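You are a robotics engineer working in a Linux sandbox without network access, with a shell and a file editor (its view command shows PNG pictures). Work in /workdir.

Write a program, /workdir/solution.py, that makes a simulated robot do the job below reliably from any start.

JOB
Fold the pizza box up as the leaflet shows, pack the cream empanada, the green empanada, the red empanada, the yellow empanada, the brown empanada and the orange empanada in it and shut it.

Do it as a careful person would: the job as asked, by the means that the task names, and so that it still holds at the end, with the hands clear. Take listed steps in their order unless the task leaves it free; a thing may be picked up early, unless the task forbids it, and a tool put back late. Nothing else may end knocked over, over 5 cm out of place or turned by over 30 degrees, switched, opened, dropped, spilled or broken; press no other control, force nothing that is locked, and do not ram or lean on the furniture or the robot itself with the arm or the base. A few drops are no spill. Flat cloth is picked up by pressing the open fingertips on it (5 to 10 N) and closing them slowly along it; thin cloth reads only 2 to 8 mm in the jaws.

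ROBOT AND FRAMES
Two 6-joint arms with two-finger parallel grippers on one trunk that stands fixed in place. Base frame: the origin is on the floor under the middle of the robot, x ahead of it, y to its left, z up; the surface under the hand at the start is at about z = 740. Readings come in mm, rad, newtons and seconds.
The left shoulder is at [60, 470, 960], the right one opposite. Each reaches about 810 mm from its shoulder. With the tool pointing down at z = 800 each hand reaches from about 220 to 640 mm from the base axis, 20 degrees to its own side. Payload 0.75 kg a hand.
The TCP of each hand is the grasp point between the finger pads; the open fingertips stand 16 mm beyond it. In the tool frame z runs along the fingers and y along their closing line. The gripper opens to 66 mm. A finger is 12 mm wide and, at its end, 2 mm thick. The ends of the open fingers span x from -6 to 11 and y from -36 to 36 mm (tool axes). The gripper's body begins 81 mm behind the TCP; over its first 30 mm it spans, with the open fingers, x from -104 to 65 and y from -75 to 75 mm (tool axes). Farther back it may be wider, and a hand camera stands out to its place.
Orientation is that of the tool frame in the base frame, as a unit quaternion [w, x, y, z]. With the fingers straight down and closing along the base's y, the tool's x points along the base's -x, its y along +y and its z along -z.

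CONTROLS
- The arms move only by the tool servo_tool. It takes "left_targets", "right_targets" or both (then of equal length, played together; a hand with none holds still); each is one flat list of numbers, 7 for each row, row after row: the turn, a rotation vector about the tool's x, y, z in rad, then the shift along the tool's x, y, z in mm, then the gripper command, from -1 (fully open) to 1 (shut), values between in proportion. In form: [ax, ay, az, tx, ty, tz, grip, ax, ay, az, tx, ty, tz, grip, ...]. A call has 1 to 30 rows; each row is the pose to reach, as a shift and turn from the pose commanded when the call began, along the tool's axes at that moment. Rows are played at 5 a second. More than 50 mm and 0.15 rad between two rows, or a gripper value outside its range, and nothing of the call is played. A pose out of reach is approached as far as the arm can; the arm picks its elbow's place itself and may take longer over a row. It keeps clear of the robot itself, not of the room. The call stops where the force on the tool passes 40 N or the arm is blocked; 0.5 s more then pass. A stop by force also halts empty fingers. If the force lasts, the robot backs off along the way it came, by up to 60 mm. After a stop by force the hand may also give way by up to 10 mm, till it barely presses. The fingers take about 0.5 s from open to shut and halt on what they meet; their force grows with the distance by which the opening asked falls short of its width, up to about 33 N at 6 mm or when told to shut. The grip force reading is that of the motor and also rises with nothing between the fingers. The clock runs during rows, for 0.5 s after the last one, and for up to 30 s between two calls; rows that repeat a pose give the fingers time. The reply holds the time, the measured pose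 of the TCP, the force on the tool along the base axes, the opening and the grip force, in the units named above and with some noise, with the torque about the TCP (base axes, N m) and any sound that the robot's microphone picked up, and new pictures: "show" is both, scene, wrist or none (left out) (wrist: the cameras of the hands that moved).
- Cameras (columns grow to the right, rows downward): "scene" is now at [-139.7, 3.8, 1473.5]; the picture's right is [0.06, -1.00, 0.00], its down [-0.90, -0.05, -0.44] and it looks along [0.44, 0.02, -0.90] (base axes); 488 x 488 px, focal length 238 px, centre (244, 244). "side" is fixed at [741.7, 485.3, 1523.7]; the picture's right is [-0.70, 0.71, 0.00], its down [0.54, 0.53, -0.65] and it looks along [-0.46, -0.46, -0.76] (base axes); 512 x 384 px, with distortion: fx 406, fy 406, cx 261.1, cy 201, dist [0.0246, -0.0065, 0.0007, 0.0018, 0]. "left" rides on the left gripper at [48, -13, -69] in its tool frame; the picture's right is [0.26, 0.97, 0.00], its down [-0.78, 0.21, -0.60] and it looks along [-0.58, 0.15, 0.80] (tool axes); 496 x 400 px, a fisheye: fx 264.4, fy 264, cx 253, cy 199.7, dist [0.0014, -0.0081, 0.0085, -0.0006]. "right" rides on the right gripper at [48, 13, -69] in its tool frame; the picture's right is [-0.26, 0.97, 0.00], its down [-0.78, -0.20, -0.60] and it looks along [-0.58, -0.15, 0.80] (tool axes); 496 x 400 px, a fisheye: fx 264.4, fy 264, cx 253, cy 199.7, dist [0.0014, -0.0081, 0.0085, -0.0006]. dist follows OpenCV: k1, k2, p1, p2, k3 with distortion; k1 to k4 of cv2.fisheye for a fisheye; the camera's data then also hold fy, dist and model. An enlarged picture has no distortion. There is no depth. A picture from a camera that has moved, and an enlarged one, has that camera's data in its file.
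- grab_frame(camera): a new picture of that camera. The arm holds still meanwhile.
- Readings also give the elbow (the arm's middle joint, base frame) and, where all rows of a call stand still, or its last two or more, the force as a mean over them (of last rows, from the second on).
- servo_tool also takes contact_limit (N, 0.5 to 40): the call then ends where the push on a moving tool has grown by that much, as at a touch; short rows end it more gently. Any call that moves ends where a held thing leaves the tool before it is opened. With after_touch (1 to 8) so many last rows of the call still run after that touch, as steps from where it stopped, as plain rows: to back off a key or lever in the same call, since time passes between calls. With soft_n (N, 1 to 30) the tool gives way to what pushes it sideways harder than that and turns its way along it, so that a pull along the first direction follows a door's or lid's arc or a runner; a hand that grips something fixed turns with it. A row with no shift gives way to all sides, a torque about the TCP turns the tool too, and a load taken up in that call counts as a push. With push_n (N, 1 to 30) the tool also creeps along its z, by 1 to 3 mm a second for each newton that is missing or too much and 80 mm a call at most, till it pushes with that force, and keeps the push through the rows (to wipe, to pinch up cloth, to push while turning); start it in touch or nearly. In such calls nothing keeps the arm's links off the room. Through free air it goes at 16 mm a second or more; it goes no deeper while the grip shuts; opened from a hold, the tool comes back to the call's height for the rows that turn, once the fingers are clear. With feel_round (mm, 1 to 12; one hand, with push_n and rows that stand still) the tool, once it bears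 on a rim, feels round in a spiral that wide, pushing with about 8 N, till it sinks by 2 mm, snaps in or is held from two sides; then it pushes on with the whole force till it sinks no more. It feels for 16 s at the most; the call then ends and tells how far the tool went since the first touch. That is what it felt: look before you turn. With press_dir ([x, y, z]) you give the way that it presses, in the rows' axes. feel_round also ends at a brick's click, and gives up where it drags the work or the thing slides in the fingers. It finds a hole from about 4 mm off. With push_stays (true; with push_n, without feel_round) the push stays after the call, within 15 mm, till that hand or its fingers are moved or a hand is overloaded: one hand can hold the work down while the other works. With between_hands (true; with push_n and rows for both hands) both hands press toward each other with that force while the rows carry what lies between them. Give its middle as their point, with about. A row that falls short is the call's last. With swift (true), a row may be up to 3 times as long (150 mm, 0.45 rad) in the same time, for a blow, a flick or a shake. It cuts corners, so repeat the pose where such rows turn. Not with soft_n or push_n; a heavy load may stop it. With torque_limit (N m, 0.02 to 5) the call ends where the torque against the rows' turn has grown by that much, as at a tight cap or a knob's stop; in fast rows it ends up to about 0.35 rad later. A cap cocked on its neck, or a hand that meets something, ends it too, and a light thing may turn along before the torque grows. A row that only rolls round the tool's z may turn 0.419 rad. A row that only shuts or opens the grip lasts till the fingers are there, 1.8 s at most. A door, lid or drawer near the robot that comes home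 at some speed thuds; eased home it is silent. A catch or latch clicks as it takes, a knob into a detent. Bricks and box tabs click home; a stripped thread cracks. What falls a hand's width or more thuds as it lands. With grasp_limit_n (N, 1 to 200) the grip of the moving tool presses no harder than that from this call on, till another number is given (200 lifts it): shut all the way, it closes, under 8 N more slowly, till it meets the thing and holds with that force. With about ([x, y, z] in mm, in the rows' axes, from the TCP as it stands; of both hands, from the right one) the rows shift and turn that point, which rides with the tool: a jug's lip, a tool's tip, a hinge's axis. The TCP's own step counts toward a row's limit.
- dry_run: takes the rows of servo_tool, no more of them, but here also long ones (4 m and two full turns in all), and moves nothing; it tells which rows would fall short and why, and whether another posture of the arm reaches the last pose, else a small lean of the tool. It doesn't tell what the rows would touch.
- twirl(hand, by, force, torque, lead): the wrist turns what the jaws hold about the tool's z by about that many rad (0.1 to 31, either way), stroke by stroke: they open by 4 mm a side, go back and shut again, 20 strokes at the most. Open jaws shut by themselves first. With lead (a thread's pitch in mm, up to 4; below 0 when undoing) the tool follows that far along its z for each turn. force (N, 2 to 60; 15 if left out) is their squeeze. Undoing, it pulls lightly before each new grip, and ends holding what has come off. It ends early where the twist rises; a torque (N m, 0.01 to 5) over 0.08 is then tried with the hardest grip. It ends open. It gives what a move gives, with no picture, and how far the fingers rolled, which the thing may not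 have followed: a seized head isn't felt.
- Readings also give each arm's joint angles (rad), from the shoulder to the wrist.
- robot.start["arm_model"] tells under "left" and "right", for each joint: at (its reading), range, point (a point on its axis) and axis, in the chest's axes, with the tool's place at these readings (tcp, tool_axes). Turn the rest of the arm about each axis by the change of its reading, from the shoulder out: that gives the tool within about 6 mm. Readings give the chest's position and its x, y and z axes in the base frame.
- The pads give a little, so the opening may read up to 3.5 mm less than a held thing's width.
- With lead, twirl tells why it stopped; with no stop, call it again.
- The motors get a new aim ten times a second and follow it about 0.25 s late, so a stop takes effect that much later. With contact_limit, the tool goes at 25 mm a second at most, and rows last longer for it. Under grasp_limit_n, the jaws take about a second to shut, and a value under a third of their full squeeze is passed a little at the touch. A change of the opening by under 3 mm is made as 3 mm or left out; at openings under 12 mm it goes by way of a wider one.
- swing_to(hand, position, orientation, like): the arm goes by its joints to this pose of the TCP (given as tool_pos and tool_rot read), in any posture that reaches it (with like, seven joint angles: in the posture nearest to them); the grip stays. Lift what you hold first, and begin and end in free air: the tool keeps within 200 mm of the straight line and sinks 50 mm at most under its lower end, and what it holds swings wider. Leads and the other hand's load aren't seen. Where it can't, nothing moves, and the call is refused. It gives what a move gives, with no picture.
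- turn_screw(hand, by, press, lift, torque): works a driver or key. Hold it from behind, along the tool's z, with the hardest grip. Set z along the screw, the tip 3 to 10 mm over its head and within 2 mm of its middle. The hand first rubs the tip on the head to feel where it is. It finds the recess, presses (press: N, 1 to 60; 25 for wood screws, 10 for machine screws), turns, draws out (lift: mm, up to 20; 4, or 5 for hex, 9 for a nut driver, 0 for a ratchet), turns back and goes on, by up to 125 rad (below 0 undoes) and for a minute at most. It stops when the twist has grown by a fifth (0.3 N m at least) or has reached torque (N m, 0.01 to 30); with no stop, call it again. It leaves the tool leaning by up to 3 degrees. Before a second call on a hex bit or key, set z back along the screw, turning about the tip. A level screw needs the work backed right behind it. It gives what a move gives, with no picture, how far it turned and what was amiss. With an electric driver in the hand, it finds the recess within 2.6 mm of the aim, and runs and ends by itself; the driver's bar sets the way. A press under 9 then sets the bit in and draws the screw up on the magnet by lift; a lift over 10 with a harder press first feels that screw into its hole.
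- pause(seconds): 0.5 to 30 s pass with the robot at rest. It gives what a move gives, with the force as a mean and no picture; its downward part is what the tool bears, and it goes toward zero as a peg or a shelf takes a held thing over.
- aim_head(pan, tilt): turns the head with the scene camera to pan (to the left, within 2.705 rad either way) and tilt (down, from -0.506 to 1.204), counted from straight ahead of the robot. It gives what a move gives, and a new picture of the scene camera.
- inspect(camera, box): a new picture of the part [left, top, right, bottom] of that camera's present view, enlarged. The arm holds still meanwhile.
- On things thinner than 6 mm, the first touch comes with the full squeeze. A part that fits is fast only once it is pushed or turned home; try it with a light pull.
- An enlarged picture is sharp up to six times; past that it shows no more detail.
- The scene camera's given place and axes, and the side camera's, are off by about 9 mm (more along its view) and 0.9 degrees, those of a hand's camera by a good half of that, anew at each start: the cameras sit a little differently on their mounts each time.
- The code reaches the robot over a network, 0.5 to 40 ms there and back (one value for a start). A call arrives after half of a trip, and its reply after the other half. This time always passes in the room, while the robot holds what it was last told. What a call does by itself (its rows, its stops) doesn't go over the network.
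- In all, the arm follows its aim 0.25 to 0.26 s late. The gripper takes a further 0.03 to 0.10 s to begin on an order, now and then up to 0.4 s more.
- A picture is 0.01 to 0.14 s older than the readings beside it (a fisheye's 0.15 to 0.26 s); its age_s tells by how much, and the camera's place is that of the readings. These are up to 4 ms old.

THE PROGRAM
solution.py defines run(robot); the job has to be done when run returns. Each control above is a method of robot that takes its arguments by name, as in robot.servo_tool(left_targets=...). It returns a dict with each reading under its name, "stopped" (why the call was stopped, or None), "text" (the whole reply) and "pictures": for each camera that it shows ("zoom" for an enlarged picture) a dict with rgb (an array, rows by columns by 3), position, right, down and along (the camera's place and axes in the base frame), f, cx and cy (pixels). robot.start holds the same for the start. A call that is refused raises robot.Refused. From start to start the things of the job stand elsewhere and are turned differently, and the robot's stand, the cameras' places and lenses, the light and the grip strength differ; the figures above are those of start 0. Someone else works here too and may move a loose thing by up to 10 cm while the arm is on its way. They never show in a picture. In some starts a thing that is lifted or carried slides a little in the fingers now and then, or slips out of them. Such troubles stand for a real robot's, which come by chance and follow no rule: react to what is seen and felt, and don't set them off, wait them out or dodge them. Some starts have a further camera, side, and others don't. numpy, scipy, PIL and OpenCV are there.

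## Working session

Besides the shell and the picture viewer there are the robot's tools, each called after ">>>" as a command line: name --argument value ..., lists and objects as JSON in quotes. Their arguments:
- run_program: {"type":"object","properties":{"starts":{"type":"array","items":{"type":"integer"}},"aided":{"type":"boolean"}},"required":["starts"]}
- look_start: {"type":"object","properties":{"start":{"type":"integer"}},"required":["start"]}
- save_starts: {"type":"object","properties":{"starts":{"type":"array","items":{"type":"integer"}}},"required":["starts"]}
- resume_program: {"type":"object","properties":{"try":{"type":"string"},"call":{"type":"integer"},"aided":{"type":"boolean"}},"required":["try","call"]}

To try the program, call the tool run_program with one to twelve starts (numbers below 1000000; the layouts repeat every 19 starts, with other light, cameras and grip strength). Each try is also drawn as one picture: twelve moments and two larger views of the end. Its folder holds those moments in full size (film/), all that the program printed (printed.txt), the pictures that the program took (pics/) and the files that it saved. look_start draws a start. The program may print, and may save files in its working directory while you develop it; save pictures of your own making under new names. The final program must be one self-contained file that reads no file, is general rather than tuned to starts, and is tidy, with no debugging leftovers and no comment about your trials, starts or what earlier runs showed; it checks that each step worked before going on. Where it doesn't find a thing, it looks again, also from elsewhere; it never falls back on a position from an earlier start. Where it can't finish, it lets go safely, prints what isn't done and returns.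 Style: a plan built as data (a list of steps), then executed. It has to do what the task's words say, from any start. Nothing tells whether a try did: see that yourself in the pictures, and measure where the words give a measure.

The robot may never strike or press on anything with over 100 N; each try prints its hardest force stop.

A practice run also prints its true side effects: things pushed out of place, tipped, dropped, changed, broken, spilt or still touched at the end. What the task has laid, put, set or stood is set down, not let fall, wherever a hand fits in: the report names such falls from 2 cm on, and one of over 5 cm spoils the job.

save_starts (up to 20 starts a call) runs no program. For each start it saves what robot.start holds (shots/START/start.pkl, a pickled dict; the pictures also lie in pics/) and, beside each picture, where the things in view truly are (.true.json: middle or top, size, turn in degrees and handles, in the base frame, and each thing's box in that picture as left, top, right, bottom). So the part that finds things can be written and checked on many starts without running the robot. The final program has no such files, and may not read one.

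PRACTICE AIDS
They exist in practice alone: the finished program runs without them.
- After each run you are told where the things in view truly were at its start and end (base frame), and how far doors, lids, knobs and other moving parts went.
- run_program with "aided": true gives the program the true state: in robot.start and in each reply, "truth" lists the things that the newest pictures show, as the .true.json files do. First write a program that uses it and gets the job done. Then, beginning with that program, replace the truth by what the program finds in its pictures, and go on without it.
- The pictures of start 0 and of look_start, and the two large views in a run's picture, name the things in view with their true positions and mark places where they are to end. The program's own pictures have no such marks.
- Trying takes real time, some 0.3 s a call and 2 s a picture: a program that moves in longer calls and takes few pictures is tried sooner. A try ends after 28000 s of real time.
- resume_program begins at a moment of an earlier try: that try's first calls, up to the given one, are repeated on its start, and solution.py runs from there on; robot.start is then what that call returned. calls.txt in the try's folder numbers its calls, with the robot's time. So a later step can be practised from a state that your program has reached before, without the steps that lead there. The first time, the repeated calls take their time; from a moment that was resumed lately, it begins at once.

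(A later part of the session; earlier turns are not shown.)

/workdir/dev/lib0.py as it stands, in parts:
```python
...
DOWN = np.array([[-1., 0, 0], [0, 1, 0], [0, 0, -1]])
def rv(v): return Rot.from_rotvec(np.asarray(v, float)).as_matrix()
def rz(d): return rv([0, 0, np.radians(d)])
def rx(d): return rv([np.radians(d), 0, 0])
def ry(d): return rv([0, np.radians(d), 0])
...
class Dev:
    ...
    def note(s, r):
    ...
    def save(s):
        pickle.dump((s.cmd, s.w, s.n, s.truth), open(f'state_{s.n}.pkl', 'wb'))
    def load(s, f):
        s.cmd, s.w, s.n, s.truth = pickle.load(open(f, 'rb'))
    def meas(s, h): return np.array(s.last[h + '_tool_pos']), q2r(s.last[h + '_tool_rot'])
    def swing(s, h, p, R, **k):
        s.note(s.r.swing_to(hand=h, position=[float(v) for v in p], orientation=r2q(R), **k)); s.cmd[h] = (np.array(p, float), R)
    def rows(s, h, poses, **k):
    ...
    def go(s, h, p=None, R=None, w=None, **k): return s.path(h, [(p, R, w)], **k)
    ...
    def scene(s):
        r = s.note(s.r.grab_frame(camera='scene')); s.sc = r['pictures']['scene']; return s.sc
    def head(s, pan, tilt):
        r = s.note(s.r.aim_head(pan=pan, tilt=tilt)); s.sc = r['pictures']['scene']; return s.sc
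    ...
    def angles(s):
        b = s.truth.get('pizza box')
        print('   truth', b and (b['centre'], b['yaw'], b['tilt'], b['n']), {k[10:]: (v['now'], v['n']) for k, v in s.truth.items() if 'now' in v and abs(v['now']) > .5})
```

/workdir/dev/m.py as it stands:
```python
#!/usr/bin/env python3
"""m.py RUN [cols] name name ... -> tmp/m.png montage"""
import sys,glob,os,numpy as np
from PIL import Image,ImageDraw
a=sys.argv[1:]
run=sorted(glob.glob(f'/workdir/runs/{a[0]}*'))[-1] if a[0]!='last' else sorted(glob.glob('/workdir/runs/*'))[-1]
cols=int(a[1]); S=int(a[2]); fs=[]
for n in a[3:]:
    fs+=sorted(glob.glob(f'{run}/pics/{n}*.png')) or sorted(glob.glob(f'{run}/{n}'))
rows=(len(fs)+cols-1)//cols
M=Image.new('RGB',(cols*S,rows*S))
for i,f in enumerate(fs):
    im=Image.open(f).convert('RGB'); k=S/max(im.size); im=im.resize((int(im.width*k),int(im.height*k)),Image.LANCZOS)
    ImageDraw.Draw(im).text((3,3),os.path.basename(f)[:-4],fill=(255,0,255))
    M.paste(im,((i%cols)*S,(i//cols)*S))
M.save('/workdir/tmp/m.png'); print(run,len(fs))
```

>>> run_program --starts '[18]' --aided true

```text
start 18: the program ran to its end; ended at 17 s after 11 calls; force stops 0; side effects: pz box is still touched; picture: runs/017_start18/film.png
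truly, at the start (base frame, mm): pizza box middle [383.0, -314.0, 741.0], turned 170.0 degrees; empanada middle [460.0, 176.0, 754.0], turned 134.0 degrees; pizza box inside top [383.0, -316.0, 743.0], turned 170.0 degrees; empanada middle [524.0, 101.0, 754.0], turned 124.0 degrees; empanada middle [401.0, 126.0, 754.0], turned 127.0 degrees; empanada middle [465.0, 50.0, 754.0], turned 137.0 degrees; empanada middle [341.0, 75.0, 754.0], turned 135.0 degrees; empanada middle [405.0, 0.0, 754.0], turned 126.0 degrees; baking sheet middle [434.0, 89.0, 744.0], turned 130.0 degrees; pizza box front wall middle [405.0, -185.0, 741.0], turned to -0.0 degrees (shut 90.0, open 0.0); pizza box right front ear middle [282.0, -162.0, 741.0], turned to -0.0 degrees (shut 90.0, open 0.0); pizza box right side middle [259.0, -293.0, 741.0], turned to 0.0 degrees (shut 90.0, open 0.0); pizza box wall top middle [410.0, -158.0, 741.0], turned to 0.0 degrees (shut 90.0, open 0.0); pizza box inner wall middle [414.0, -132.0, 741.0], turned to 0.0 degrees (shut 90.0, open 0.0); pizza box left front ear middle [529.0, -205.0, 741.0], turned to -0.0 degrees (shut 90.0, open 0.0); pizza box left side middle [507.0, -336.0, 741.0], turned to 0.0 degrees (shut 90.0, open 0.0)
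truly, at the end (base frame, mm): pizza box middle [396.0, -313.0, 741.0], turned 170.0 degrees; empanada middle [460.0, 176.0, 754.0], turned 134.0 degrees; pizza box inside top [396.0, -314.0, 743.0], turned 170.0 degrees; empanada middle [524.0, 101.0, 754.0], turned 124.0 degrees; empanada middle [401.0, 126.0, 754.0], turned 127.0 degrees; empanada middle [465.0, 50.0, 754.0], turned 137.0 degrees; empanada middle [341.0, 75.0, 754.0], turned 135.0 degrees; empanada middle [405.0, 0.0, 754.0], turned 126.0 degrees; pizza box left side middle [520.0, -335.0, 742.0], turned to 0.1 degrees (shut 90.0, open 0.0); pizza box left back ear middle [497.0, -463.0, 742.0], turned to 0.1 degrees (shut 90.0, open 0.0); pizza box left front ear middle [543.0, -204.0, 742.0], turned to 0.1 degrees (shut 90.0, open 0.0); pizza box back wall middle [373.0, -441.0, 742.0], turned to 0.0 degrees (shut 90.0, open 0.0); pizza box leaflet middle [673.0, -359.0, 873.0], turned -95.0 degrees; pizza box front wall middle [419.0, -184.0, 742.0], turned to 0.0 degrees (shut 90.0, open 0.0); pizza box wall top middle [424.0, -157.0, 742.0], turned to -0.0 degrees (shut 90.0, open 0.0); pizza box inner wall middle [429.0, -130.0, 742.0], turned to -0.0 degrees (shut 90.0, open 0.0)
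truly, parts that move: pizza box front wall turns from 90 (shut) to 0 (open) degrees: -0 at the start, -0 to -0 on the way, 0 at the end; pizza box right front ear turns from 90 (shut) to 0 (open) degrees: -0 at the start, -0 to -0 on the way, -0 at the end; pizza box right side turns from 90 (shut) to 0 (open) degrees: 0 at the start, 0 to 0 on the way, 0 at the end; pizza box wall top turns from 90 (shut) to 0 (open) degrees: 0 at the start, 0 to 0 on the way, -0 at the end; pizza box inner wall turns from 90 (shut) to 0 (open) degrees: 0 at the start, 0 to 0 on the way, -0 at the end; pizza box left front ear turns from 90 (shut) to 0 (open) degrees: -0 at the start, -0 to 0.1 on the way, 0.1 at the end; pizza box left side turns from 90 (shut) to 0 (open) degrees: 0 at the start, 0 to 10 on the way, 0.1 at the end; pizza box back wall turns from 90 (shut) to 0 (open) degrees: -0 at the start, -0 to -0 on the way, 0 at the end
6 down tips [96.3 -0.4  0.2] [156.2  -0.2  -1.8] F [-6.7 -4.1 23. ] M 0.94 w 59.9 gf 3.4   truth ([383.0, -314.0, 741.0], 170.0, 0, 6) {}
7 closed tips [99.4  0.3  0.1] [152.7   0.5  -0.9] F [-4.  -2.  19.6] M 0.51 w 53.3 gf 9.8   truth ([386.0, -313.0, 741.0], 170.0, 0, 7) {}
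8 roll -2 tips [100.    0.2   0.2] [152.4   0.3   2.2] F [-2.2 -1.4 21.1] M 0.84 w 52.5 gf 10.2   truth ([387.0, -313.0, 741.0], 170.0, 0, 8) {'left side': (3.3, 8)}
9 roll -5 tips [99.9 -0.1  0.3] [151.8  -0.    5.3] F [-4.3 -2.6 20.7] M 0.64 w 52.2 gf 9.5   truth ([387.0, -314.0, 741.0], 170.0, 0, 9) {'left side': (6.9, 9)}
10 roll -8 tips [99.9  0.   0.2] [151.6   0.2   7.7] F [-3.  -2.7 22.5] M 0.98 w 52.2 gf 9.3   truth ([387.0, -314.0, 741.0], 170.0, 0, 10) {'left side': (10.0, 10)}
11 roll -12 tips [109.6   1.4   0.2] [143.5   1.3   7.8] F [-3.2 -0.2 19.5] M 0.39 w 34.8 gf 0.0   truth ([396.0, -313.0, 741.0], 170.0, 0, 11) {}
```

```bash
cd /workdir; cut -c1-220 runs/015_start0/printed.txt | tail -8; tail -5 runs/015_start0/calls.txt | cut -c1-250; ls runs/015_start0; cat dev/e4.py | head -40
```

```text
11 slide tip [  20.  -390.8    1.4] F [-0.6, -7.6, 7.1] 65.7   truth ([364.0, -114.0, 741.0], 172.0, 0, 11) {}
12 slide tip [  21.  -390.4    1.5] F [-2.5, -13.9, 4.6] 66.1   truth ([364.0, -114.0, 741.0], 172.0, 0, 12) {}
14 up tip [  20.7 -390.7    5.1] F [0.3, -8.6, -2.8] 66.1   truth ([364.0, -114.0, 741.0], 172.0, 0, 14) {'lid': (0.8, 14)}
15 up tip [  20.3 -390.7   10.9] F [0.8, -8.5, -2.5] 66.1   truth ([364.0, -114.0, 741.0], 172.0, 0, 15) {'lid': (1.6, 15)}
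16 up tip [  20.1 -390.6   16.5] F [1.8, -7.2, -2.7] 66.1   truth ([364.0, -114.0, 741.0], 172.0, 0, 16) {'lid': (2.4, 16)}
17 up tip [  19.7 -390.3   22.7] F [0.4, -7.5, -2.6] 66.1   truth ([364.0, -114.0, 741.0], 172.0, 0, 17) {'lid': (3.1, 17)}
18 up tip [  19.6 -390.    29.1] F [1.0, -7.7, -2.8] 66.1   truth ([364.0, -114.0, 741.0], 172.0, 0, 18) {'lid': (3.9, 18)}
19 up tip [  19.2 -389.4   35.1] F [1.4, -7.3, -3.0] 66.1   truth ([364.0, -114.0, 741.0], 172.0, 0, 19) {'lid': (4.5, 19)}
16 20.6 s servo_tool
17 21.8 s servo_tool
18 22.9 s servo_tool
19 24.0 s servo_tool
20 24.0 s inspect
calls.txt
film
film.png
pics
printed.txt
solution.py
state_20.pkl
def run(robot):
    d=Dev(robot); h='right'
    b=d.truth['pizza box']; c=np.array(b['centre'][:2]+[743.]); B=rz(b['yaw']-180)
    W=lambda x,y,z: c+B@np.array([x,y,z],float)
    RL=B@rx(-30)@DOWN
    d.swing(h,[400,-300,950],DOWN)
    d.swing('left',W(0,70,100),RL)
    d.go('left',W(0,70,10)-RL@[0,0,16],w=0)
    d.go('left',W(0,70,-3)-RL@[0,0,16],step=4); d.show('left')
    def pose(x,y,z,lean,w=66):   # (x,y,z): the outer tip
        R=B@rx(lean)@DOWN
        return W(x,y,z)-R@np.array([0,-w/2,16.]),R,w
    def rep(tag):
        p,R=d.meas(h); w=d.last['right_width']
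        print(d.n,tag,'tip',B.T@(p+R@[0,-w/2,16]-c),'F',d.last['right_wrist_force'],w,end=''); d.angles()
    def rel(v,n,press=None,**k):
        p,R=d.cmd[h]
        if press is not None: k['press_dir']=[float(a) for a in R.T@B@np.array(press,float)]
        d.rows(h,[(p+B@np.array(v,float)*(i+1)/n,R,66) for i in range(n)],**k)
    L=40
    d.head(-0.75,1.0)
    d.swing(h,*pose(20,-405,80,L)[:2])
    r=d.go(h,*pose(20,-405,7,L),show='wrist'); rep('above')
    rel([0,0,0],5,[0,0,-1],push_n=1); rep('down')
    for i in range(4):
        rel([0,8,0],4,[0,0,-1],push_n=1,show='wrist'); rep('slide')
    d.zoom('scene',d.sc,W(20,-400,0),42)
    for z in range(6):
        rel([0,0,6],3,[0,1,0],push_n=6,show='wrist'); rep('up')
    d.zoom('scene',d.sc,W(20,-400,0),60)
    d.save()
```

```bash
cd /workdir; cat > dev/e7.py <<'E'
def run(robot):
    d=Dev(robot); h='right'; d.load('/workdir/runs/015_start0/state_20.pkl')
    b=d.truth['pizza box']; c=np.array(b['centre'][:2]+[743.]); B=rz(b['yaw']-180)
    def rep(tag):
        p,R=d.meas(h); w=d.last['right_width']
        print(d.n,tag,'tip',B.T@(p+R@[0,-w/2,16]-c),'F',B.T@d.last['right_wrist_force'],w,end=''); d.angles()
    def rel(vs,press=None,**k):
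        p,R=d.cmd[h]
        if press is not None: k['press_dir']=[float(a) for a in R.T@B@np.array(press,float)]
        d.rows(h,[(p+B@np.array(v,float),R,66) for v in vs],**k)
    arc=lambda a: np.array([0,-267*np.cos(np.radians(a)),267*np.sin(np.radians(a))])
    a=7.5
    for a1 in (14,21,28,35,42,50,58,66,74):
        rel([arc(a+(a1-a)*(i+1)/5)-arc(a) for i in range(5)],-arc((a+a1)/2)/267,push_n=6,show='scene'); rep(f'arc {a1}'); a=a1
        d.save()
    rel([[0,-5*i,5*i] for i in range(1,6)],show='scene'); rep('off')
    for i in range(3):
        d.note(robot.pause(seconds=4)); d.scene(); d.angles()
    d.save()
E
cat dev/lib0.py dev/e7.py > solution.py
```

```text
(no output)
```

>>> resume_program --try "015_start0" --call 20 --aided true

```text
start 0: the program ran to its end; ended at 53 s after 16 calls; force stops 0; side effects: pz box is still touched; picture: runs/018_start0/film.png
truly, at the start (base frame, mm): pizza box middle [362.0, -110.0, 741.0], turned 172.0 degrees; empanada middle [316.0, 323.0, 754.0], turned -170.0 degrees; pizza box inside top [362.0, -112.0, 743.0], turned 172.0 degrees; empanada middle [414.0, 334.0, 754.0], turned -180.0 degrees; empanada middle [324.0, 246.0, 754.0], turned -177.0 degrees; empanada middle [422.0, 256.0, 754.0], turned -167.0 degrees; empanada middle [332.0, 168.0, 754.0], turned -169.0 degrees; empanada middle [430.0, 179.0, 754.0], turned -178.0 degrees; pizza box right front ear middle [256.0, 39.0, 741.0], turned to -0.0 degrees (shut 90.0, open 0.0); pizza box front wall middle [380.0, 20.0, 741.0], turned to -0.0 degrees (shut 90.0, open 0.0); pizza box wall top middle [384.0, 47.0, 741.0], turned to 0.0 degrees (shut 90.0, open 0.0); pizza box right side middle [238.0, -92.0, 741.0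], turned to 0.0 degrees (shut 90.0, open 0.0); pizza box inner wall middle [388.0, 73.0, 741.0], turned to 0.0 degrees (shut 90.0, open 0.0); baking sheet middle [373.0, 252.0, 744.0], turned -174.0 degrees; pizza box left front ear middle [505.0, 3.0, 741.0], turned to -0.0 degrees (shut 90.0, open 0.0); pizza box right back ear middle [219.0, -221.0, 741.0], turned to 0.0 degrees (shut 90.0, open 0.0)
truly, at the end (base frame, mm): pizza box middle [365.0, -114.0, 741.0], turned 172.0 degrees; empanada middle [316.0, 323.0, 754.0], turned -170.0 degrees; pizza box inside top [364.0, -116.0, 743.0], turned 172.0 degrees; empanada middle [414.0, 334.0, 754.0], turned -180.0 degrees; empanada middle [324.0, 246.0, 754.0], turned -177.0 degrees; empanada middle [422.0, 256.0, 754.0], turned -167.0 degrees; empanada middle [332.0, 168.0, 754.0], turned -169.0 degrees; empanada middle [430.0, 179.0, 754.0], turned -178.0 degrees; pizza box front wall middle [383.0, 16.0, 742.0], turned to 0.0 degrees (shut 90.0, open 0.0); pizza box wall top middle [387.0, 43.0, 742.0], turned to -0.0 degrees (shut 90.0, open 0.0); pizza box inner wall middle [391.0, 69.0, 742.0], turned to -0.0 degrees (shut 90.0, open 0.0); pizza box right front ear middle [259.0, 35.0, 742.0], turned to 0.0 degrees (shut 90.0, open 0.0); pizza box right side middle [240.0, -96.0, 742.0], turned to 0.0 degrees (shut 90.0, open 0.0); pizza box left front ear middle [508.0, -1.0, 742.0], turned to 0.0 degrees (shut 90.0, open 0.0); pizza box left side middle [489.0, -132.0, 742.0], turned to 0.0 degrees (shut 90.0, open 0.0); pizza box back wall middle [346.0, -243.0, 741.0], turned to 0.0 degrees (shut 90.0, open 0.0)
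truly, parts that move: pizza box right front ear turns from 90 (shut) to 0 (open) degrees: -0 at the start, -0 to -0 on the way, 0 at the end; pizza box front wall turns from 90 (shut) to 0 (open) degrees: -0 at the start, -0 to -0 on the way, 0 at the end; pizza box wall top turns from 90 (shut) to 0 (open) degrees: 0 at the start, 0 to 0 on the way, -0 at the end; pizza box right side turns from 90 (shut) to 0 (open) degrees: 0 at the start, 0 to 0 on the way, 0 at the end; pizza box inner wall turns from 90 (shut) to 0 (open) degrees: 0 at the start, 0 to 0 on the way, -0 at the end; pizza box left front ear turns from 90 (shut) to 0 (open) degrees: -0 at the start, -0 to -0 on the way, 0 at the end; pizza box right back ear turns from 90 (shut) to 0 (open) degrees: 0 at the start, 0 to 0 on the way, 0 at the end; pizza box back wall turns from 90 (shut) to 0 (open) degrees: -0 at the start, -0 to -0 on the way, 0 at the end
  [1] 4.07 times; it has an f, cx and cy of its own
21 arc 14 tip [  15.2 -367.3   63.8] F [ 2.5 -1.4 -2. ] 66.1   truth ([364.0, -114.0, 741.0], 172.0, 0, 21) {}
22 arc 21 tip [  15.  -342.7   90.3] F [ 3.2 -1.1 -2. ] 66.1   truth ([364.0, -114.0, 741.0], 172.0, 0, 22) {}
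23 arc 28 tip [  13.2 -315.7  112.7] F [ 1.5 -0.5 -1.9] 66.1   truth ([364.0, -114.0, 741.0], 172.0, 0, 23) {}
24 arc 35 tip [  10.  -286.6  130.9] F [-0.7 -0.6 -2.5] 66.1   truth ([364.0, -114.0, 741.0], 172.0, 0, 24) {}
25 arc 42 tip [  10.7 -256.7  147.3] F [ 0.7 -0.8 -1.7] 66.1   truth ([364.0, -114.0, 741.0], 172.0, 0, 25) {}
26 arc 50 tip [  11.1 -221.3  162.7] F [ 0.3  0.1 -1.8] 66.1   truth ([364.0, -114.0, 741.0], 172.0, 0, 26) {}
27 arc 58 tip [  12.8 -183.9  177.8] F [-2.5 -1.8 -0.5] 66.1   truth ([364.0, -114.0, 741.0], 172.0, 0, 27) {}
28 arc 66 tip [  12.4 -144.6  183. ] F [-2.6 -1.5  0. ] 66.1   truth ([364.0, -114.0, 741.0], 172.0, 0, 28) {}
29 arc 74 tip [  13.1 -105.3  181.6] F [-2.3 -1.8 -0.1] 66.1   truth ([364.0, -114.0, 741.0], 172.0, 0, 29) {}
30 off tip [  11.3 -126.5  199.6] F [-0.2  0.2 -2.6] 66.1   truth ([364.0, -114.0, 741.0], 172.0, 0, 30) {}
   truth ([365.0, -114.0, 741.0], 172.0, 0, 32) {}
   truth ([365.0, -114.0, 741.0], 172.0, 0, 34) {}
   truth ([365.0, -114.0, 741.0], 172.0, 0, 36) {}
```

```bash
cd /workdir; python3 - <<'E'
s=open('dev/e7.py').read()
a=s.index('    for a1 in'); b=s.index('    rel([[0,-5')
s=s[:a]+'''    d.note(robot.grab_frame(camera='right')); rep('start')
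    for a1 in (9,11,13,16,19,23,27,32,37,43,50,58,66):
        n=int((a1-a)*2.3+1); y0=d.meas(h)[0]
        rel([arc(a+(a1-a)*(i+1)/n)-arc(a) for i in range(n)],-arc((a+a1)/2)/267,push_n=6,show='both'); rep(f'arc {a1}'); a=a1
        d.save()
        if d.truth['pizza box back wall']['now']<1: return
'''+s[b:]
open('dev/e7.py','w').write(s)
E
cat dev/lib0.py dev/e7.py > solution.py
```

```text
(no output)
```

>>> resume_program --try "015_start0" --call 20 --aided true

```text
start 0: the program ran to its end; ended at 25 s after 2 calls; force stops 0; side effects: pz box is still touched; pz box flap is still touched; picture: runs/019_start0/film.png
truly, at the start (base frame, mm): pizza box middle [362.0, -110.0, 741.0], turned 172.0 degrees; empanada middle [316.0, 323.0, 754.0], turned -170.0 degrees; pizza box inside top [362.0, -112.0, 743.0], turned 172.0 degrees; empanada middle [414.0, 334.0, 754.0], turned -180.0 degrees; empanada middle [324.0, 246.0, 754.0], turned -177.0 degrees; empanada middle [422.0, 256.0, 754.0], turned -167.0 degrees; empanada middle [332.0, 168.0, 754.0], turned -169.0 degrees; empanada middle [430.0, 179.0, 754.0], turned -178.0 degrees; pizza box right front ear middle [256.0, 39.0, 741.0], turned to -0.0 degrees (shut 90.0, open 0.0); pizza box front wall middle [380.0, 20.0, 741.0], turned to -0.0 degrees (shut 90.0, open 0.0); pizza box wall top middle [384.0, 47.0, 741.0], turned to 0.0 degrees (shut 90.0, open 0.0); pizza box right side middle [238.0, -92.0, 741.0], turned to 0.0 degrees (shut 90.0, open 0.0); pizza box inner wall middle [388.0, 73.0, 741.0], turned to 0.0 degrees (shut 90.0, open 0.0); baking sheet middle [373.0, 252.0, 744.0], turned -174.0 degrees; pizza box left front ear middle [505.0, 3.0,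 741.0], turned to -0.0 degrees (shut 90.0, open 0.0); pizza box right back ear middle [219.0, -221.0, 741.0], turned to 0.0 degrees (shut 90.0, open 0.0)
truly, at the end (base frame, mm): pizza box middle [364.0, -114.0, 741.0], turned 172.0 degrees; empanada middle [316.0, 323.0, 754.0], turned -170.0 degrees; pizza box inside top [364.0, -115.0, 743.0], turned 172.0 degrees; empanada middle [414.0, 334.0, 754.0], turned -180.0 degrees; empanada middle [324.0, 246.0, 754.0], turned -177.0 degrees; empanada middle [422.0, 256.0, 754.0], turned -167.0 degrees; empanada middle [332.0, 168.0, 754.0], turned -169.0 degrees; empanada middle [430.0, 179.0, 754.0], turned -178.0 degrees; pizza box lid flap middle [312.0, -484.0, 779.0], turned to 0.4 degrees (shut 90.0, open 0.0); pizza box front wall middle [383.0, 16.0, 742.0], turned to 0.0 degrees (shut 90.0, open 0.0); pizza box wall top middle [387.0, 43.0, 742.0], turned to -0.0 degrees (shut 90.0, open 0.0); pizza box inner wall middle [390.0, 70.0, 742.0], turned to -0.0 degrees (shut 90.0, open 0.0); pizza box right front ear middle [259.0, 35.0, 742.0], turned to 0.0 degrees (shut 90.0, open 0.0); pizza box lid middle [328.0, -366.0, 760.0], turned to 5.5 degrees (shut 90.0, open 0.0); pizza box right side middle [240.0, -96.0, 742.0], turned to 0.0 degrees (shut 90.0, open 0.0); pizza box left front ear middle [507.0, 0.0, 742.0], turned to 0.0 degrees (shut 90.0, open 0.0)
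truly, parts that move: pizza box right front ear turns from 90 (shut) to 0 (open) degrees: -0 at the start, -0 to -0 on the way, 0 at the end; pizza box front wall turns from 90 (shut) to 0 (open) degrees: -0 at the start, -0 to -0 on the way, 0 at the end; pizza box wall top turns from 90 (shut) to 0 (open) degrees: 0 at the start, 0 to 0 on the way, -0 at the end; pizza box right side turns from 90 (shut) to 0 (open) degrees: 0 at the start, 0 to 0 on the way, 0 at the end; pizza box inner wall turns from 90 (shut) to 0 (open) degrees: 0 at the start, 0 to 0 on the way, -0 at the end; pizza box left front ear turns from 90 (shut) to 0 (open) degrees: -0 at the start, -0 to -0 on the way, 0 at the end; pizza box right back ear turns from 90 (shut) to 0 (open) degrees: 0 at the start, 0 to 0 on the way, 0 at the end; pizza box lid flap turns from 90 (shut) to 0 (open) degrees: -0 at the start, -0 to 0.4 on the way, 0.4 at the end
  [1] 4.07 times; it has an f, cx and cy of its own
21 start tip [  16.9 -385.7   35.1] F [ 1.7 -6.7 -1.1] 66.1   truth ([364.0, -114.0, 741.0], 172.0, 0, 21) {'lid': (4.5, 21)}
22 arc 9 tip [  17.  -385.1   42.2] F [ 1.8 -7.6 -1.8] 66.1   truth ([364.0, -114.0, 741.0], 172.0, 0, 22) {'lid': (5.5, 22)}
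```

```bash
cd /workdir; sed -i "s/push_n=6,show='both'); rep/push_n=6,show='wrist'); d.note(robot.grab_frame(camera='side')); rep/; s/d.truth\['pizza box back wall'\]\['now'\]<1/d.truth['pizza box lid']['now']<1/; s/d.scene(); d.angles()/d.note(robot.grab_frame(camera='side')); d.angles()/" dev/e7.py; cat dev/lib0.py dev/e7.py > solution.py
```

```text
(no output)
```

>>> resume_program --try "015_start0" --call 20 --aided true

```text
start 0: the program ran to its end; ended at 27 s after 5 calls; force stops 0; side effects: pz box is still touched; picture: runs/020_start0/film.png
truly, at the start (base frame, mm): pizza box middle [362.0, -110.0, 741.0], turned 172.0 degrees; empanada middle [316.0, 323.0, 754.0], turned -170.0 degrees; pizza box inside top [362.0, -112.0, 743.0], turned 172.0 degrees; empanada middle [414.0, 334.0, 754.0], turned -180.0 degrees; empanada middle [324.0, 246.0, 754.0], turned -177.0 degrees; empanada middle [422.0, 256.0, 754.0], turned -167.0 degrees; empanada middle [332.0, 168.0, 754.0], turned -169.0 degrees; empanada middle [430.0, 179.0, 754.0], turned -178.0 degrees; pizza box right front ear middle [256.0, 39.0, 741.0], turned to -0.0 degrees (shut 90.0, open 0.0); pizza box front wall middle [380.0, 20.0, 741.0], turned to -0.0 degrees (shut 90.0, open 0.0); pizza box wall top middle [384.0, 47.0, 741.0], turned to 0.0 degrees (shut 90.0, open 0.0); pizza box right side middle [238.0, -92.0, 741.0], turned to 0.0 degrees (shut 90.0, open 0.0); pizza box inner wall middle [388.0, 73.0, 741.0], turned to 0.0 degrees (shut 90.0, open 0.0); baking sheet middle [373.0, 252.0, 744.0], turned -174.0 degrees; pizza box left front ear middle [505.0, 3.0, 741.0], turned to -0.0 degrees (shut 90.0, open 0.0); pizza box right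 back ear middle [219.0, -221.0, 741.0], turned to 0.0 degrees (shut 90.0, open 0.0)
truly, at the end (base frame, mm): pizza box middle [364.0, -114.0, 741.0], turned 172.0 degrees; empanada middle [316.0, 323.0, 754.0], turned -170.0 degrees; pizza box inside top [364.0, -115.0, 743.0], turned 172.0 degrees; empanada middle [414.0, 334.0, 754.0], turned -180.0 degrees; empanada middle [324.0, 246.0, 754.0], turned -177.0 degrees; empanada middle [422.0, 256.0, 754.0], turned -167.0 degrees; empanada middle [332.0, 168.0, 754.0], turned -169.0 degrees; empanada middle [430.0, 179.0, 754.0], turned -178.0 degrees; pizza box front wall middle [383.0, 16.0, 742.0], turned to 0.0 degrees (shut 90.0, open 0.0); pizza box wall top middle [387.0, 43.0, 742.0], turned to -0.0 degrees (shut 90.0, open 0.0); pizza box lid flap middle [311.0, -487.0, 742.0], turned to 0.7 degrees (shut 90.0, open 0.0); pizza box inner wall middle [391.0, 70.0, 742.0], turned to -0.0 degrees (shut 90.0, open 0.0); pizza box right front ear middle [259.0, 35.0, 742.0], turned to 0.0 degrees (shut 90.0, open 0.0); pizza box right side middle [240.0, -96.0, 742.0], turned to 0.0 degrees (shut 90.0, open 0.0); pizza box lid middle [328.0, -367.0, 741.0], turned to 0.0 degrees (shut 90.0, open 0.0); pizza box left front ear middle [507.0, 0.0, 742.0], turned to 0.0 degrees (shut 90.0, open 0.0)
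truly, parts that move: pizza box right front ear turns from 90 (shut) to 0 (open) degrees: -0 at the start, -0 to -0 on the way, 0 at the end; pizza box front wall turns from 90 (shut) to 0 (open) degrees: -0 at the start, -0 to -0 on the way, 0 at the end; pizza box wall top turns from 90 (shut) to 0 (open) degrees: 0 at the start, 0 to 0 on the way, -0 at the end; pizza box right side turns from 90 (shut) to 0 (open) degrees: 0 at the start, 0 to 0 on the way, 0 at the end; pizza box inner wall turns from 90 (shut) to 0 (open) degrees: 0 at the start, 0 to 0 on the way, -0 at the end; pizza box left front ear turns from 90 (shut) to 0 (open) degrees: -0 at the start, -0 to -0 on the way, 0 at the end; pizza box right back ear turns from 90 (shut) to 0 (open) degrees: 0 at the start, 0 to 0 on the way, 0 at the end; pizza box lid flap turns from 90 (shut) to 0 (open) degrees: -0 at the start, -0 to 0.7 on the way, 0.7 at the end
  [1] 4.07 times; it has an f, cx and cy of its own
21 start tip [  16.9 -385.7   35.1] F [ 1.7 -6.7 -1.1] 66.1   truth ([364.0, -114.0, 741.0], 172.0, 0, 21) {'lid': (4.5, 21)}
23 arc 9 tip [  17.  -385.1   42.2] F [ 1.8 -7.6 -1.8] 66.1   truth ([364.0, -114.0, 741.0], 172.0, 0, 23) {'lid': (5.5, 23)}
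25 arc 11 tip [  14.6 -373.7   51.6] F [ 2.2 -0.7 -2.4] 66.1   truth ([364.0, -114.0, 741.0], 172.0, 0, 25) {'lid flap': (0.7, 25)}
```

```bash
cd /workdir; ls runs/020_start0/pics | grep png; python3 dev/m.py 020 2 600 '*right'
```

```text
026_zoom.png
027_right.png
028_right.png
029_side.png
030_right.png
031_side.png
/workdir/runs/020_start0 3
```

View /workdir/tmp/m.png

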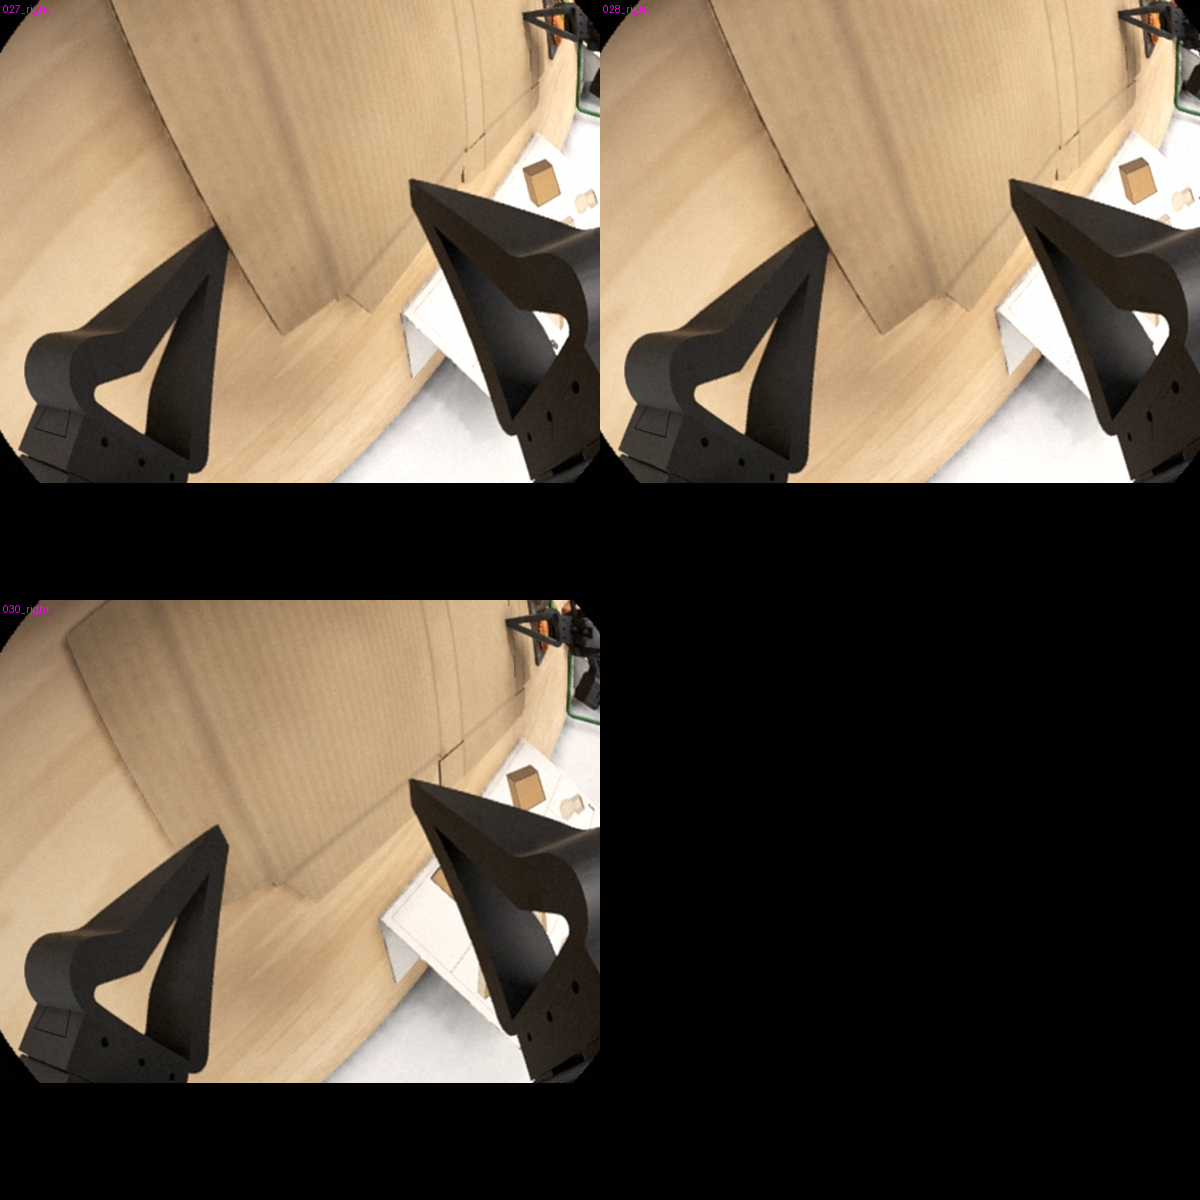

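```bash
cd /workdir; cat >> dev/lib0.py <<'E'
class Box:
    def __init__(s, d):
        s.d = d; s.up()
    def up(s):
        b = s.d.truth['pizza box']; s.c = np.array(b['centre'][:2] + [743.]); s.B = rz(b['yaw'] - 180)
    def W(s, x, y, z): return s.c + s.B @ np.array([x, y, z], float)
    def pose(s, tip, Rb, side, w):
        R = s.B @ Rb
        return s.W(*tip) - R @ np.array([0, side * w / 2, 16.]), R, w
    def rep(s, tag, h='right', side=-1):
        d = s.d; p, R = d.meas(h); L = d.last; w = L[h + '_width']
        print(d.n, tag, 'tip', s.B.T @ (p + R @ [0, side * w / 2, 16] - s.c), 'F', s.B.T @ L[h + '_wrist_force'], 'w', w, end=''); d.angles()
    def rel(s, h, v, n, turn=(0, 0, 0), side=-1, press=None, w=None, **k):
        d = s.d; p, R = d.cmd[h]; w0 = d.w[h]; w = w0 if w is None else w; tip = p + R @ [0, side * w0 / 2, 16]
        if press is not None: k['press_dir'] = [float(a) for a in R.T @ s.B @ np.array(press, float) / np.linalg.norm(press)]
        P = []
        for i in range(1, n + 1):
            Ri = rv(s.B @ np.radians(turn) * i / n) @ R; wi = w0 + (w - w0) * i / n
            P.append((tip + s.B @ np.array(v, float) * i / n - Ri @ [0, side * wi / 2, 16], Ri, wi))
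        return d.rows(h, P, **k)
E
cat > dev/e8.py <<'E'
def run(robot):
    d=Dev(robot); h='right'; b=Box(d)
    RL=rx(-30)@DOWN
    d.swing(h,[400,-300,950],DOWN)
    d.swing('left',*b.pose((0,20,100),RL,0,0)[:2])
    d.go('left',*b.pose((0,20,10),RL,0,0))
    d.go('left',*b.pose((0,20,2),RL,0,0),step=4)
    d.go('left',*b.pose((-90,20,2),RL,0,0),step=10)
    d.go('left',*b.pose((-72,20,2),RL,0,0),step=10)
    d.go('left',*b.pose((-72,20,40),RL,0,0),step=10)
    d.head(-0.35,1.0); b.up()
    d.go('left',*b.pose((-40,20,40),RL,0,0),step=10)
    d.go('left',*b.pose((-40,20,-11),RL,0,0),step=5); b.rep('hold','left',0)
    RR=lambda L: ry(L)@rz(90)@DOWN
    d.swing(h,*b.pose((160,0,80),RR(8),-1,66)[:2])
    d.go(h,*b.pose((159,0,7),RR(8),-1,66),show='wrist'); b.rep('above')
    b.rel(h,[0,0,0],8,press=[0,0,-1],push_n=1); b.rep('down')
    d.save()
    for i in range(3):
        b.rel(h,[-8,0,0],4,press=[0,0,-1],push_n=1,show='wrist'); b.rep('slide')
    d.save()
    for i in range(4):
        b.rel(h,[0,0,0],5,turn=[0,11,0],press=[-1,0,-.3],push_n=8,show='wrist'); b.rep('lean')
    d.save()
    for i in range(3):
        b.rel(h,[-5,0,1],3,show='wrist'); b.rep('push')
    d.save()
E
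cat dev/lib0.py dev/e8.py > solution.py
```

```text
(no output)
```

>>> run_program --starts '[0]' --aided true

```text
start 0: the program ran to its end; ended at 33 s after 23 calls; force stops 0; side effects: pz box is still touched; pz box left side is still touched; picture: runs/021_start0/film.png
truly, at the start (base frame, mm): pizza box middle [362.0, -110.0, 741.0], turned 172.0 degrees; empanada middle [316.0, 323.0, 754.0], turned -170.0 degrees; pizza box inside top [362.0, -112.0, 743.0], turned 172.0 degrees; empanada middle [414.0, 334.0, 754.0], turned -180.0 degrees; empanada middle [324.0, 246.0, 754.0], turned -177.0 degrees; empanada middle [422.0, 256.0, 754.0], turned -167.0 degrees; empanada middle [332.0, 168.0, 754.0], turned -169.0 degrees; empanada middle [430.0, 179.0, 754.0], turned -178.0 degrees; pizza box right front ear middle [256.0, 39.0, 741.0], turned to -0.0 degrees (shut 90.0, open 0.0); pizza box front wall middle [380.0, 20.0, 741.0], turned to -0.0 degrees (shut 90.0, open 0.0); pizza box wall top middle [384.0, 47.0, 741.0], turned to 0.0 degrees (shut 90.0, open 0.0); pizza box right side middle [238.0, -92.0, 741.0], turned to 0.0 degrees (shut 90.0, open 0.0); pizza box inner wall middle [388.0, 73.0, 741.0], turned to 0.0 degrees (shut 90.0, open 0.0); baking sheet middle [373.0, 252.0, 744.0], turned -174.0 degrees; pizza box left front ear middle [505.0, 3.0, 741.0], turned to -0.0 degrees (shut 90.0, open 0.0); pizza box right back ear middle [219.0, -221.0, 741.0], turned to 0.0 degrees (shut 90.0, open 0.0)
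truly, at the end (base frame, mm): pizza box middle [294.0, -119.0, 741.0], turned 172.0 degrees; empanada middle [316.0, 324.0, 754.0], turned -170.0 degrees; pizza box inside top [294.0, -120.0, 743.0], turned 172.0 degrees; empanada middle [414.0, 334.0, 754.0], turned 180.0 degrees; empanada middle [323.0, 247.0, 754.0], turned -177.0 degrees; empanada middle [422.0, 257.0, 754.0], turned -167.0 degrees; empanada middle [331.0, 169.0, 754.0], turned -169.0 degrees; empanada middle [429.0, 179.0, 754.0], turned -178.0 degrees; pizza box left side middle [419.0, -136.0, 742.0], turned to 0.9 degrees (shut 90.0, open 0.0); pizza box right side middle [170.0, -101.0, 742.0], turned to 0.0 degrees (shut 90.0, open 0.0); pizza box front wall middle [313.0, 11.0, 742.0], turned to 0.1 degrees (shut 90.0, open 0.0); pizza box left front ear middle [437.0, -5.0, 742.0], turned to 0.0 degrees (shut 90.0, open 0.0); pizza box right front ear middle [188.0, 30.0, 742.0], turned to 0.1 degrees (shut 90.0, open 0.0); pizza box wall top middle [316.0, 38.0, 742.0], turned to 0.0 degrees (shut 90.0, open 0.0); pizza box left back ear middle [400.0, -265.0, 742.0], turned to 0.0 degrees (shut 90.0, open 0.0); pizza box inner wall middle [320.0, 64.0, 742.0], turned to 0.0 degrees (shut 90.0, open 0.0)
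truly, parts that move: pizza box right front ear turns from 90 (shut) to 0 (open) degrees: -0 at the start, -0 to 0.1 on the way, 0.1 at the end; pizza box front wall turns from 90 (shut) to 0 (open) degrees: -0 at the start, -0 to 0.1 on the way, 0.1 at the end; pizza box wall top turns from 90 (shut) to 0 (open) degrees: 0 at the start, 0 to 0 on the way, 0 at the end; pizza box right side turns from 90 (shut) to 0 (open) degrees: 0 at the start, 0 to 0 on the way, 0 at the end; pizza box inner wall turns from 90 (shut) to 0 (open) degrees: 0 at the start, 0 to 0 on the way, 0 at the end; pizza box left front ear turns from 90 (shut) to 0 (open) degrees: -0 at the start, -0 to -0 on the way, 0 at the end; pizza box right back ear turns from 90 (shut) to 0 (open) degrees: 0 at the start, 0 to 0.1 on the way, 0.1 at the end; pizza box back wall turns from 90 (shut) to 0 (open) degrees: -0 at the start, -0 to -0 on the way, 0 at the end
10 hold tip [-36.   15.9   5.6] F [-4.4 10.8 22.7] w 0.0   truth ([310.0, -112.0, 741.0], 174.0, 0, 10) {}
12 above tip [159.   -4.3   2.4] F [0.3 0.8 1.3] w 66.1   truth ([310.0, -112.0, 741.0], 174.0, 0, 12) {}
13 down tip [158.4  -4.4  -3.5] F [-0.9 -2.5  5.2] w 66.1   truth ([310.0, -112.0, 741.0], 174.0, 0, 13) {}
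14 slide tip [157.7  -4.9  -3.5] F [7.2 4.5 2.7] w 66.1   truth ([310.0, -112.0, 741.0], 174.0, 0, 14) {}
15 slide tip [154.7  -6.7  -3.5] F [9.3 5.2 1.6] w 66.1   truth ([310.0, -112.0, 741.0], 174.0, 0, 15) {}
16 slide tip [153.6  -9.1  -3.2] F [12.3  5.9  2.2] w 66.1   truth ([309.0, -114.0, 741.0], 174.0, 0, 16) {}
17 lean tip [148.8 -15.   -2.5] F [ 5.4 -2.8  2.8] w 66.1   truth ([304.0, -116.0, 741.0], 173.0, 0, 17) {}
18 lean tip [147.3 -16.7  -1.6] F [ 8.5 -2.6  4.8] w 66.1   truth ([303.0, -117.0, 741.0], 173.0, 0, 18) {'left side': (0.7, 18)}
19 lean tip [147.3 -17.2  -0.8] F [10.8 -2.9  7.3] w 66.1   truth ([302.0, -117.0, 741.0], 172.0, 0, 19) {'left side': (1.0, 19)}
  [20] right hand out of reach, approached as far as the arm can: row 1 (row 1: joint 2 at its end (1 is at the shoulder); short by 0.0 mm and 0.017 rad)
20 lean tip [144.7 -18.7  -0.7] F [ 9.5 -3.4  6.8] w 66.1   truth ([300.0, -118.0, 741.0], 172.0, 0, 20) {'left side': (1.0, 20)}
21 push tip [144.4 -19.   -0.8] F [21.1  4.1  8.7] w 66.1   truth ([300.0, -118.0, 741.0], 172.0, 0, 21) {'left side': (1.0, 21)}
22 push tip [141.4 -20.5  -0.5] F [21.2  4.1  6.7] w 66.1   truth ([297.0, -118.0, 741.0], 172.0, 0, 22) {'left side': (1.0, 22)}
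23 push tip [139.  -21.8  -0.4] F [22.   4.9  7.1] w 66.1   truth ([294.0, -119.0, 741.0], 172.0, 0, 23) {'left side': (0.9, 23)}
```

```bash
cd /workdir; ls runs/021_start0/pics | grep png | tr '\n' ' '; python3 - <<'E'
from PIL import Image
import glob
fs=sorted(glob.glob('/workdir/runs/021_start0/pics/*right.png'))[-8:]
M=Image.new('RGB',(1200,600))
for i,f in enumerate(fs):
    M.paste(Image.open(f).crop((145,155,220,230)).resize((300,300),Image.BICUBIC),((i%4)*300,(i//4)*300))
M.save('/workdir/tmp/m.png')
E
```

```text
000_left.png 000_right.png 000_scene.png 000_side.png 009_scene.png 014_right.png 016_right.png 017_right.png 019_right.png 020_right.png 021_right.png 022_right.png 024_right.png 025_right.png 026_right.png 027_right.png 
```

View /workdir/tmp/m.png

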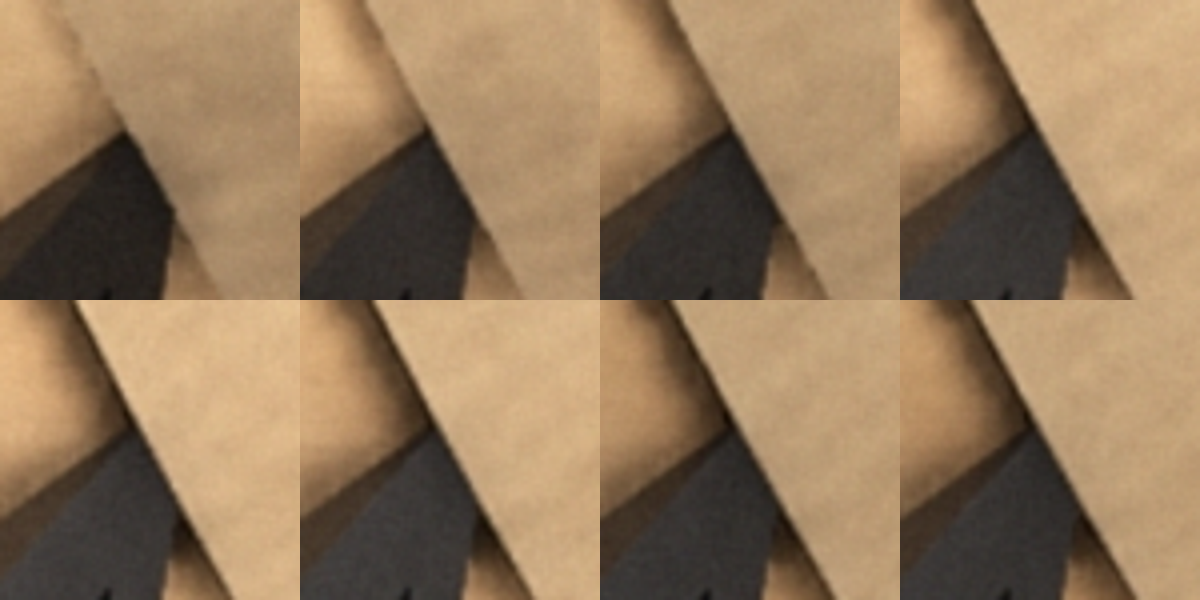

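```bash
cd /workdir; cat > dev/e9.py <<'E'
def run(robot):
    d=Dev(robot); h='right'; d.load('/workdir/runs/021_start0/state_20.pkl'); b=Box(d)
    arc=lambda a: np.array([48*np.cos(np.radians(a)),0,48*np.sin(np.radians(a))])
    b.rel(h,[0,0,5],3,press=[-1,0,0],push_n=7,show='wrist'); b.rep('unload')
    a=0
    for a1 in (5,10,14,18,22,27,33,40,48,56):
        b.rel(h,arc(a1)-arc(a),3,press=-arc(a1),push_n=8,show='wrist'); b.rep(f'arc {a1}'); a=a1
        d.save()
        if a>10 and d.truth['pizza box left side']['now']<1.5: return
E
cat dev/lib0.py dev/e9.py > solution.py
```

```text
(no output)
```

>>> resume_program --try "021_start0" --call 20 --aided true

```text
start 0: the program ran to its end; ended at 34 s after 4 calls; force stops 0; side effects: pz box is still touched; pz box left side is still touched; picture: runs/022_start0/film.png
truly, at the start (base frame, mm): pizza box middle [362.0, -110.0, 741.0], turned 172.0 degrees; empanada middle [316.0, 323.0, 754.0], turned -170.0 degrees; pizza box inside top [362.0, -112.0, 743.0], turned 172.0 degrees; empanada middle [414.0, 334.0, 754.0], turned -180.0 degrees; empanada middle [324.0, 246.0, 754.0], turned -177.0 degrees; empanada middle [422.0, 256.0, 754.0], turned -167.0 degrees; empanada middle [332.0, 168.0, 754.0], turned -169.0 degrees; empanada middle [430.0, 179.0, 754.0], turned -178.0 degrees; pizza box right front ear middle [256.0, 39.0, 741.0], turned to -0.0 degrees (shut 90.0, open 0.0); pizza box front wall middle [380.0, 20.0, 741.0], turned to -0.0 degrees (shut 90.0, open 0.0); pizza box wall top middle [384.0, 47.0, 741.0], turned to 0.0 degrees (shut 90.0, open 0.0); pizza box right side middle [238.0, -92.0, 741.0], turned to 0.0 degrees (shut 90.0, open 0.0); pizza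 box inner wall middle [388.0, 73.0, 741.0], turned to 0.0 degrees (shut 90.0, open 0.0); baking sheet middle [373.0, 252.0, 744.0], turned -174.0 degrees; pizza box left front ear middle [505.0, 3.0, 741.0], turned to -0.0 degrees (shut 90.0, open 0.0); pizza box right back ear middle [219.0, -221.0, 741.0], turned to 0.0 degrees (shut 90.0, open 0.0)
truly, at the end (base frame, mm): pizza box middle [292.0, -120.0, 741.0], turned 171.0 degrees; empanada middle [316.0, 324.0, 754.0], turned -170.0 degrees; pizza box inside top [292.0, -121.0, 743.0], turned 171.0 degrees; empanada middle [414.0, 334.0, 754.0], turned 180.0 degrees; empanada middle [323.0, 247.0, 754.0], turned -177.0 degrees; empanada middle [422.0, 257.0, 754.0], turned -167.0 degrees; empanada middle [331.0, 169.0, 754.0], turned -169.0 degrees; empanada middle [429.0, 179.0, 754.0], turned -178.0 degrees; pizza box left side middle [417.0, -138.0, 742.0], turned to 1.0 degrees (shut 90.0, open 0.0); pizza box right side middle [168.0, -101.0, 742.0], turned to 0.0 degrees (shut 90.0, open 0.0); pizza box front wall middle [312.0, 10.0, 742.0], turned to 0.1 degrees (shut 90.0, open 0.0); pizza box left front ear middle [436.0, -7.0, 742.0], turned to 0.0 degrees (shut 90.0, open 0.0); pizza box right front ear middle [188.0, 30.0, 742.0], turned to 0.1 degrees (shut 90.0, open 0.0); pizza box wall top middle [316.0, 37.0, 742.0], turned to 0.0 degrees (shut 90.0, open 0.0); pizza box left back ear middle [397.0, -267.0, 742.0], turned to 0.0 degrees (shut 90.0, open 0.0); pizza box inner wall middle [320.0, 63.0, 742.0], turned to 0.0 degrees (shut 90.0, open 0.0)
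truly, parts that move: pizza box right front ear turns from 90 (shut) to 0 (open) degrees: -0 at the start, -0 to 0.1 on the way, 0.1 at the end; pizza box front wall turns from 90 (shut) to 0 (open) degrees: -0 at the start, -0 to 0.1 on the way, 0.1 at the end; pizza box wall top turns from 90 (shut) to 0 (open) degrees: 0 at the start, 0 to 0 on the way, 0 at the end; pizza box right side turns from 90 (shut) to 0 (open) degrees: 0 at the start, 0 to 0 on the way, 0 at the end; pizza box inner wall turns from 90 (shut) to 0 (open) degrees: 0 at the start, 0 to 0 on the way, 0 at the end; pizza box left front ear turns from 90 (shut) to 0 (open) degrees: -0 at the start, -0 to -0 on the way, 0 at the end; pizza box right back ear turns from 90 (shut) to 0 (open) degrees: 0 at the start, 0 to 0.1 on the way, 0.1 at the end; pizza box back wall turns from 90 (shut) to 0 (open) degrees: -0 at the start, -0 to -0 on the way, 0 at the end
  [1] right hand out of reach, approached as far as the arm can: row 1 (row 1: joint 2 at its end (1 is at the shoulder); short by 0.0 mm and 0.017 rad)
21 unload tip [149.    1.7  -0.5] F [12.2  0.7  2.3] w 66.1   truth ([299.0, -118.0, 741.0], 172.0, 0, 21) {'left side': (1.0, 21)}
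22 arc 5 tip [146.3  -0.1  -0.5] F [12.5  1.6 -0.4] w 66.1   truth ([296.0, -119.0, 741.0], 172.0, 0, 22) {'left side': (1.0, 22)}
23 arc 10 tip [144.5  -1.7  -0.8] F [14.3  1.2 -2.1] w 66.1   truth ([294.0, -119.0, 741.0], 172.0, 0, 23) {'left side': (1.0, 23)}
24 arc 14 tip [143.   -2.9  -0.7] F [19.5  5.3 -1. ] w 66.1   truth ([292.0, -120.0, 741.0], 171.0, 0, 24) {'left side': (1.0, 24)}
```

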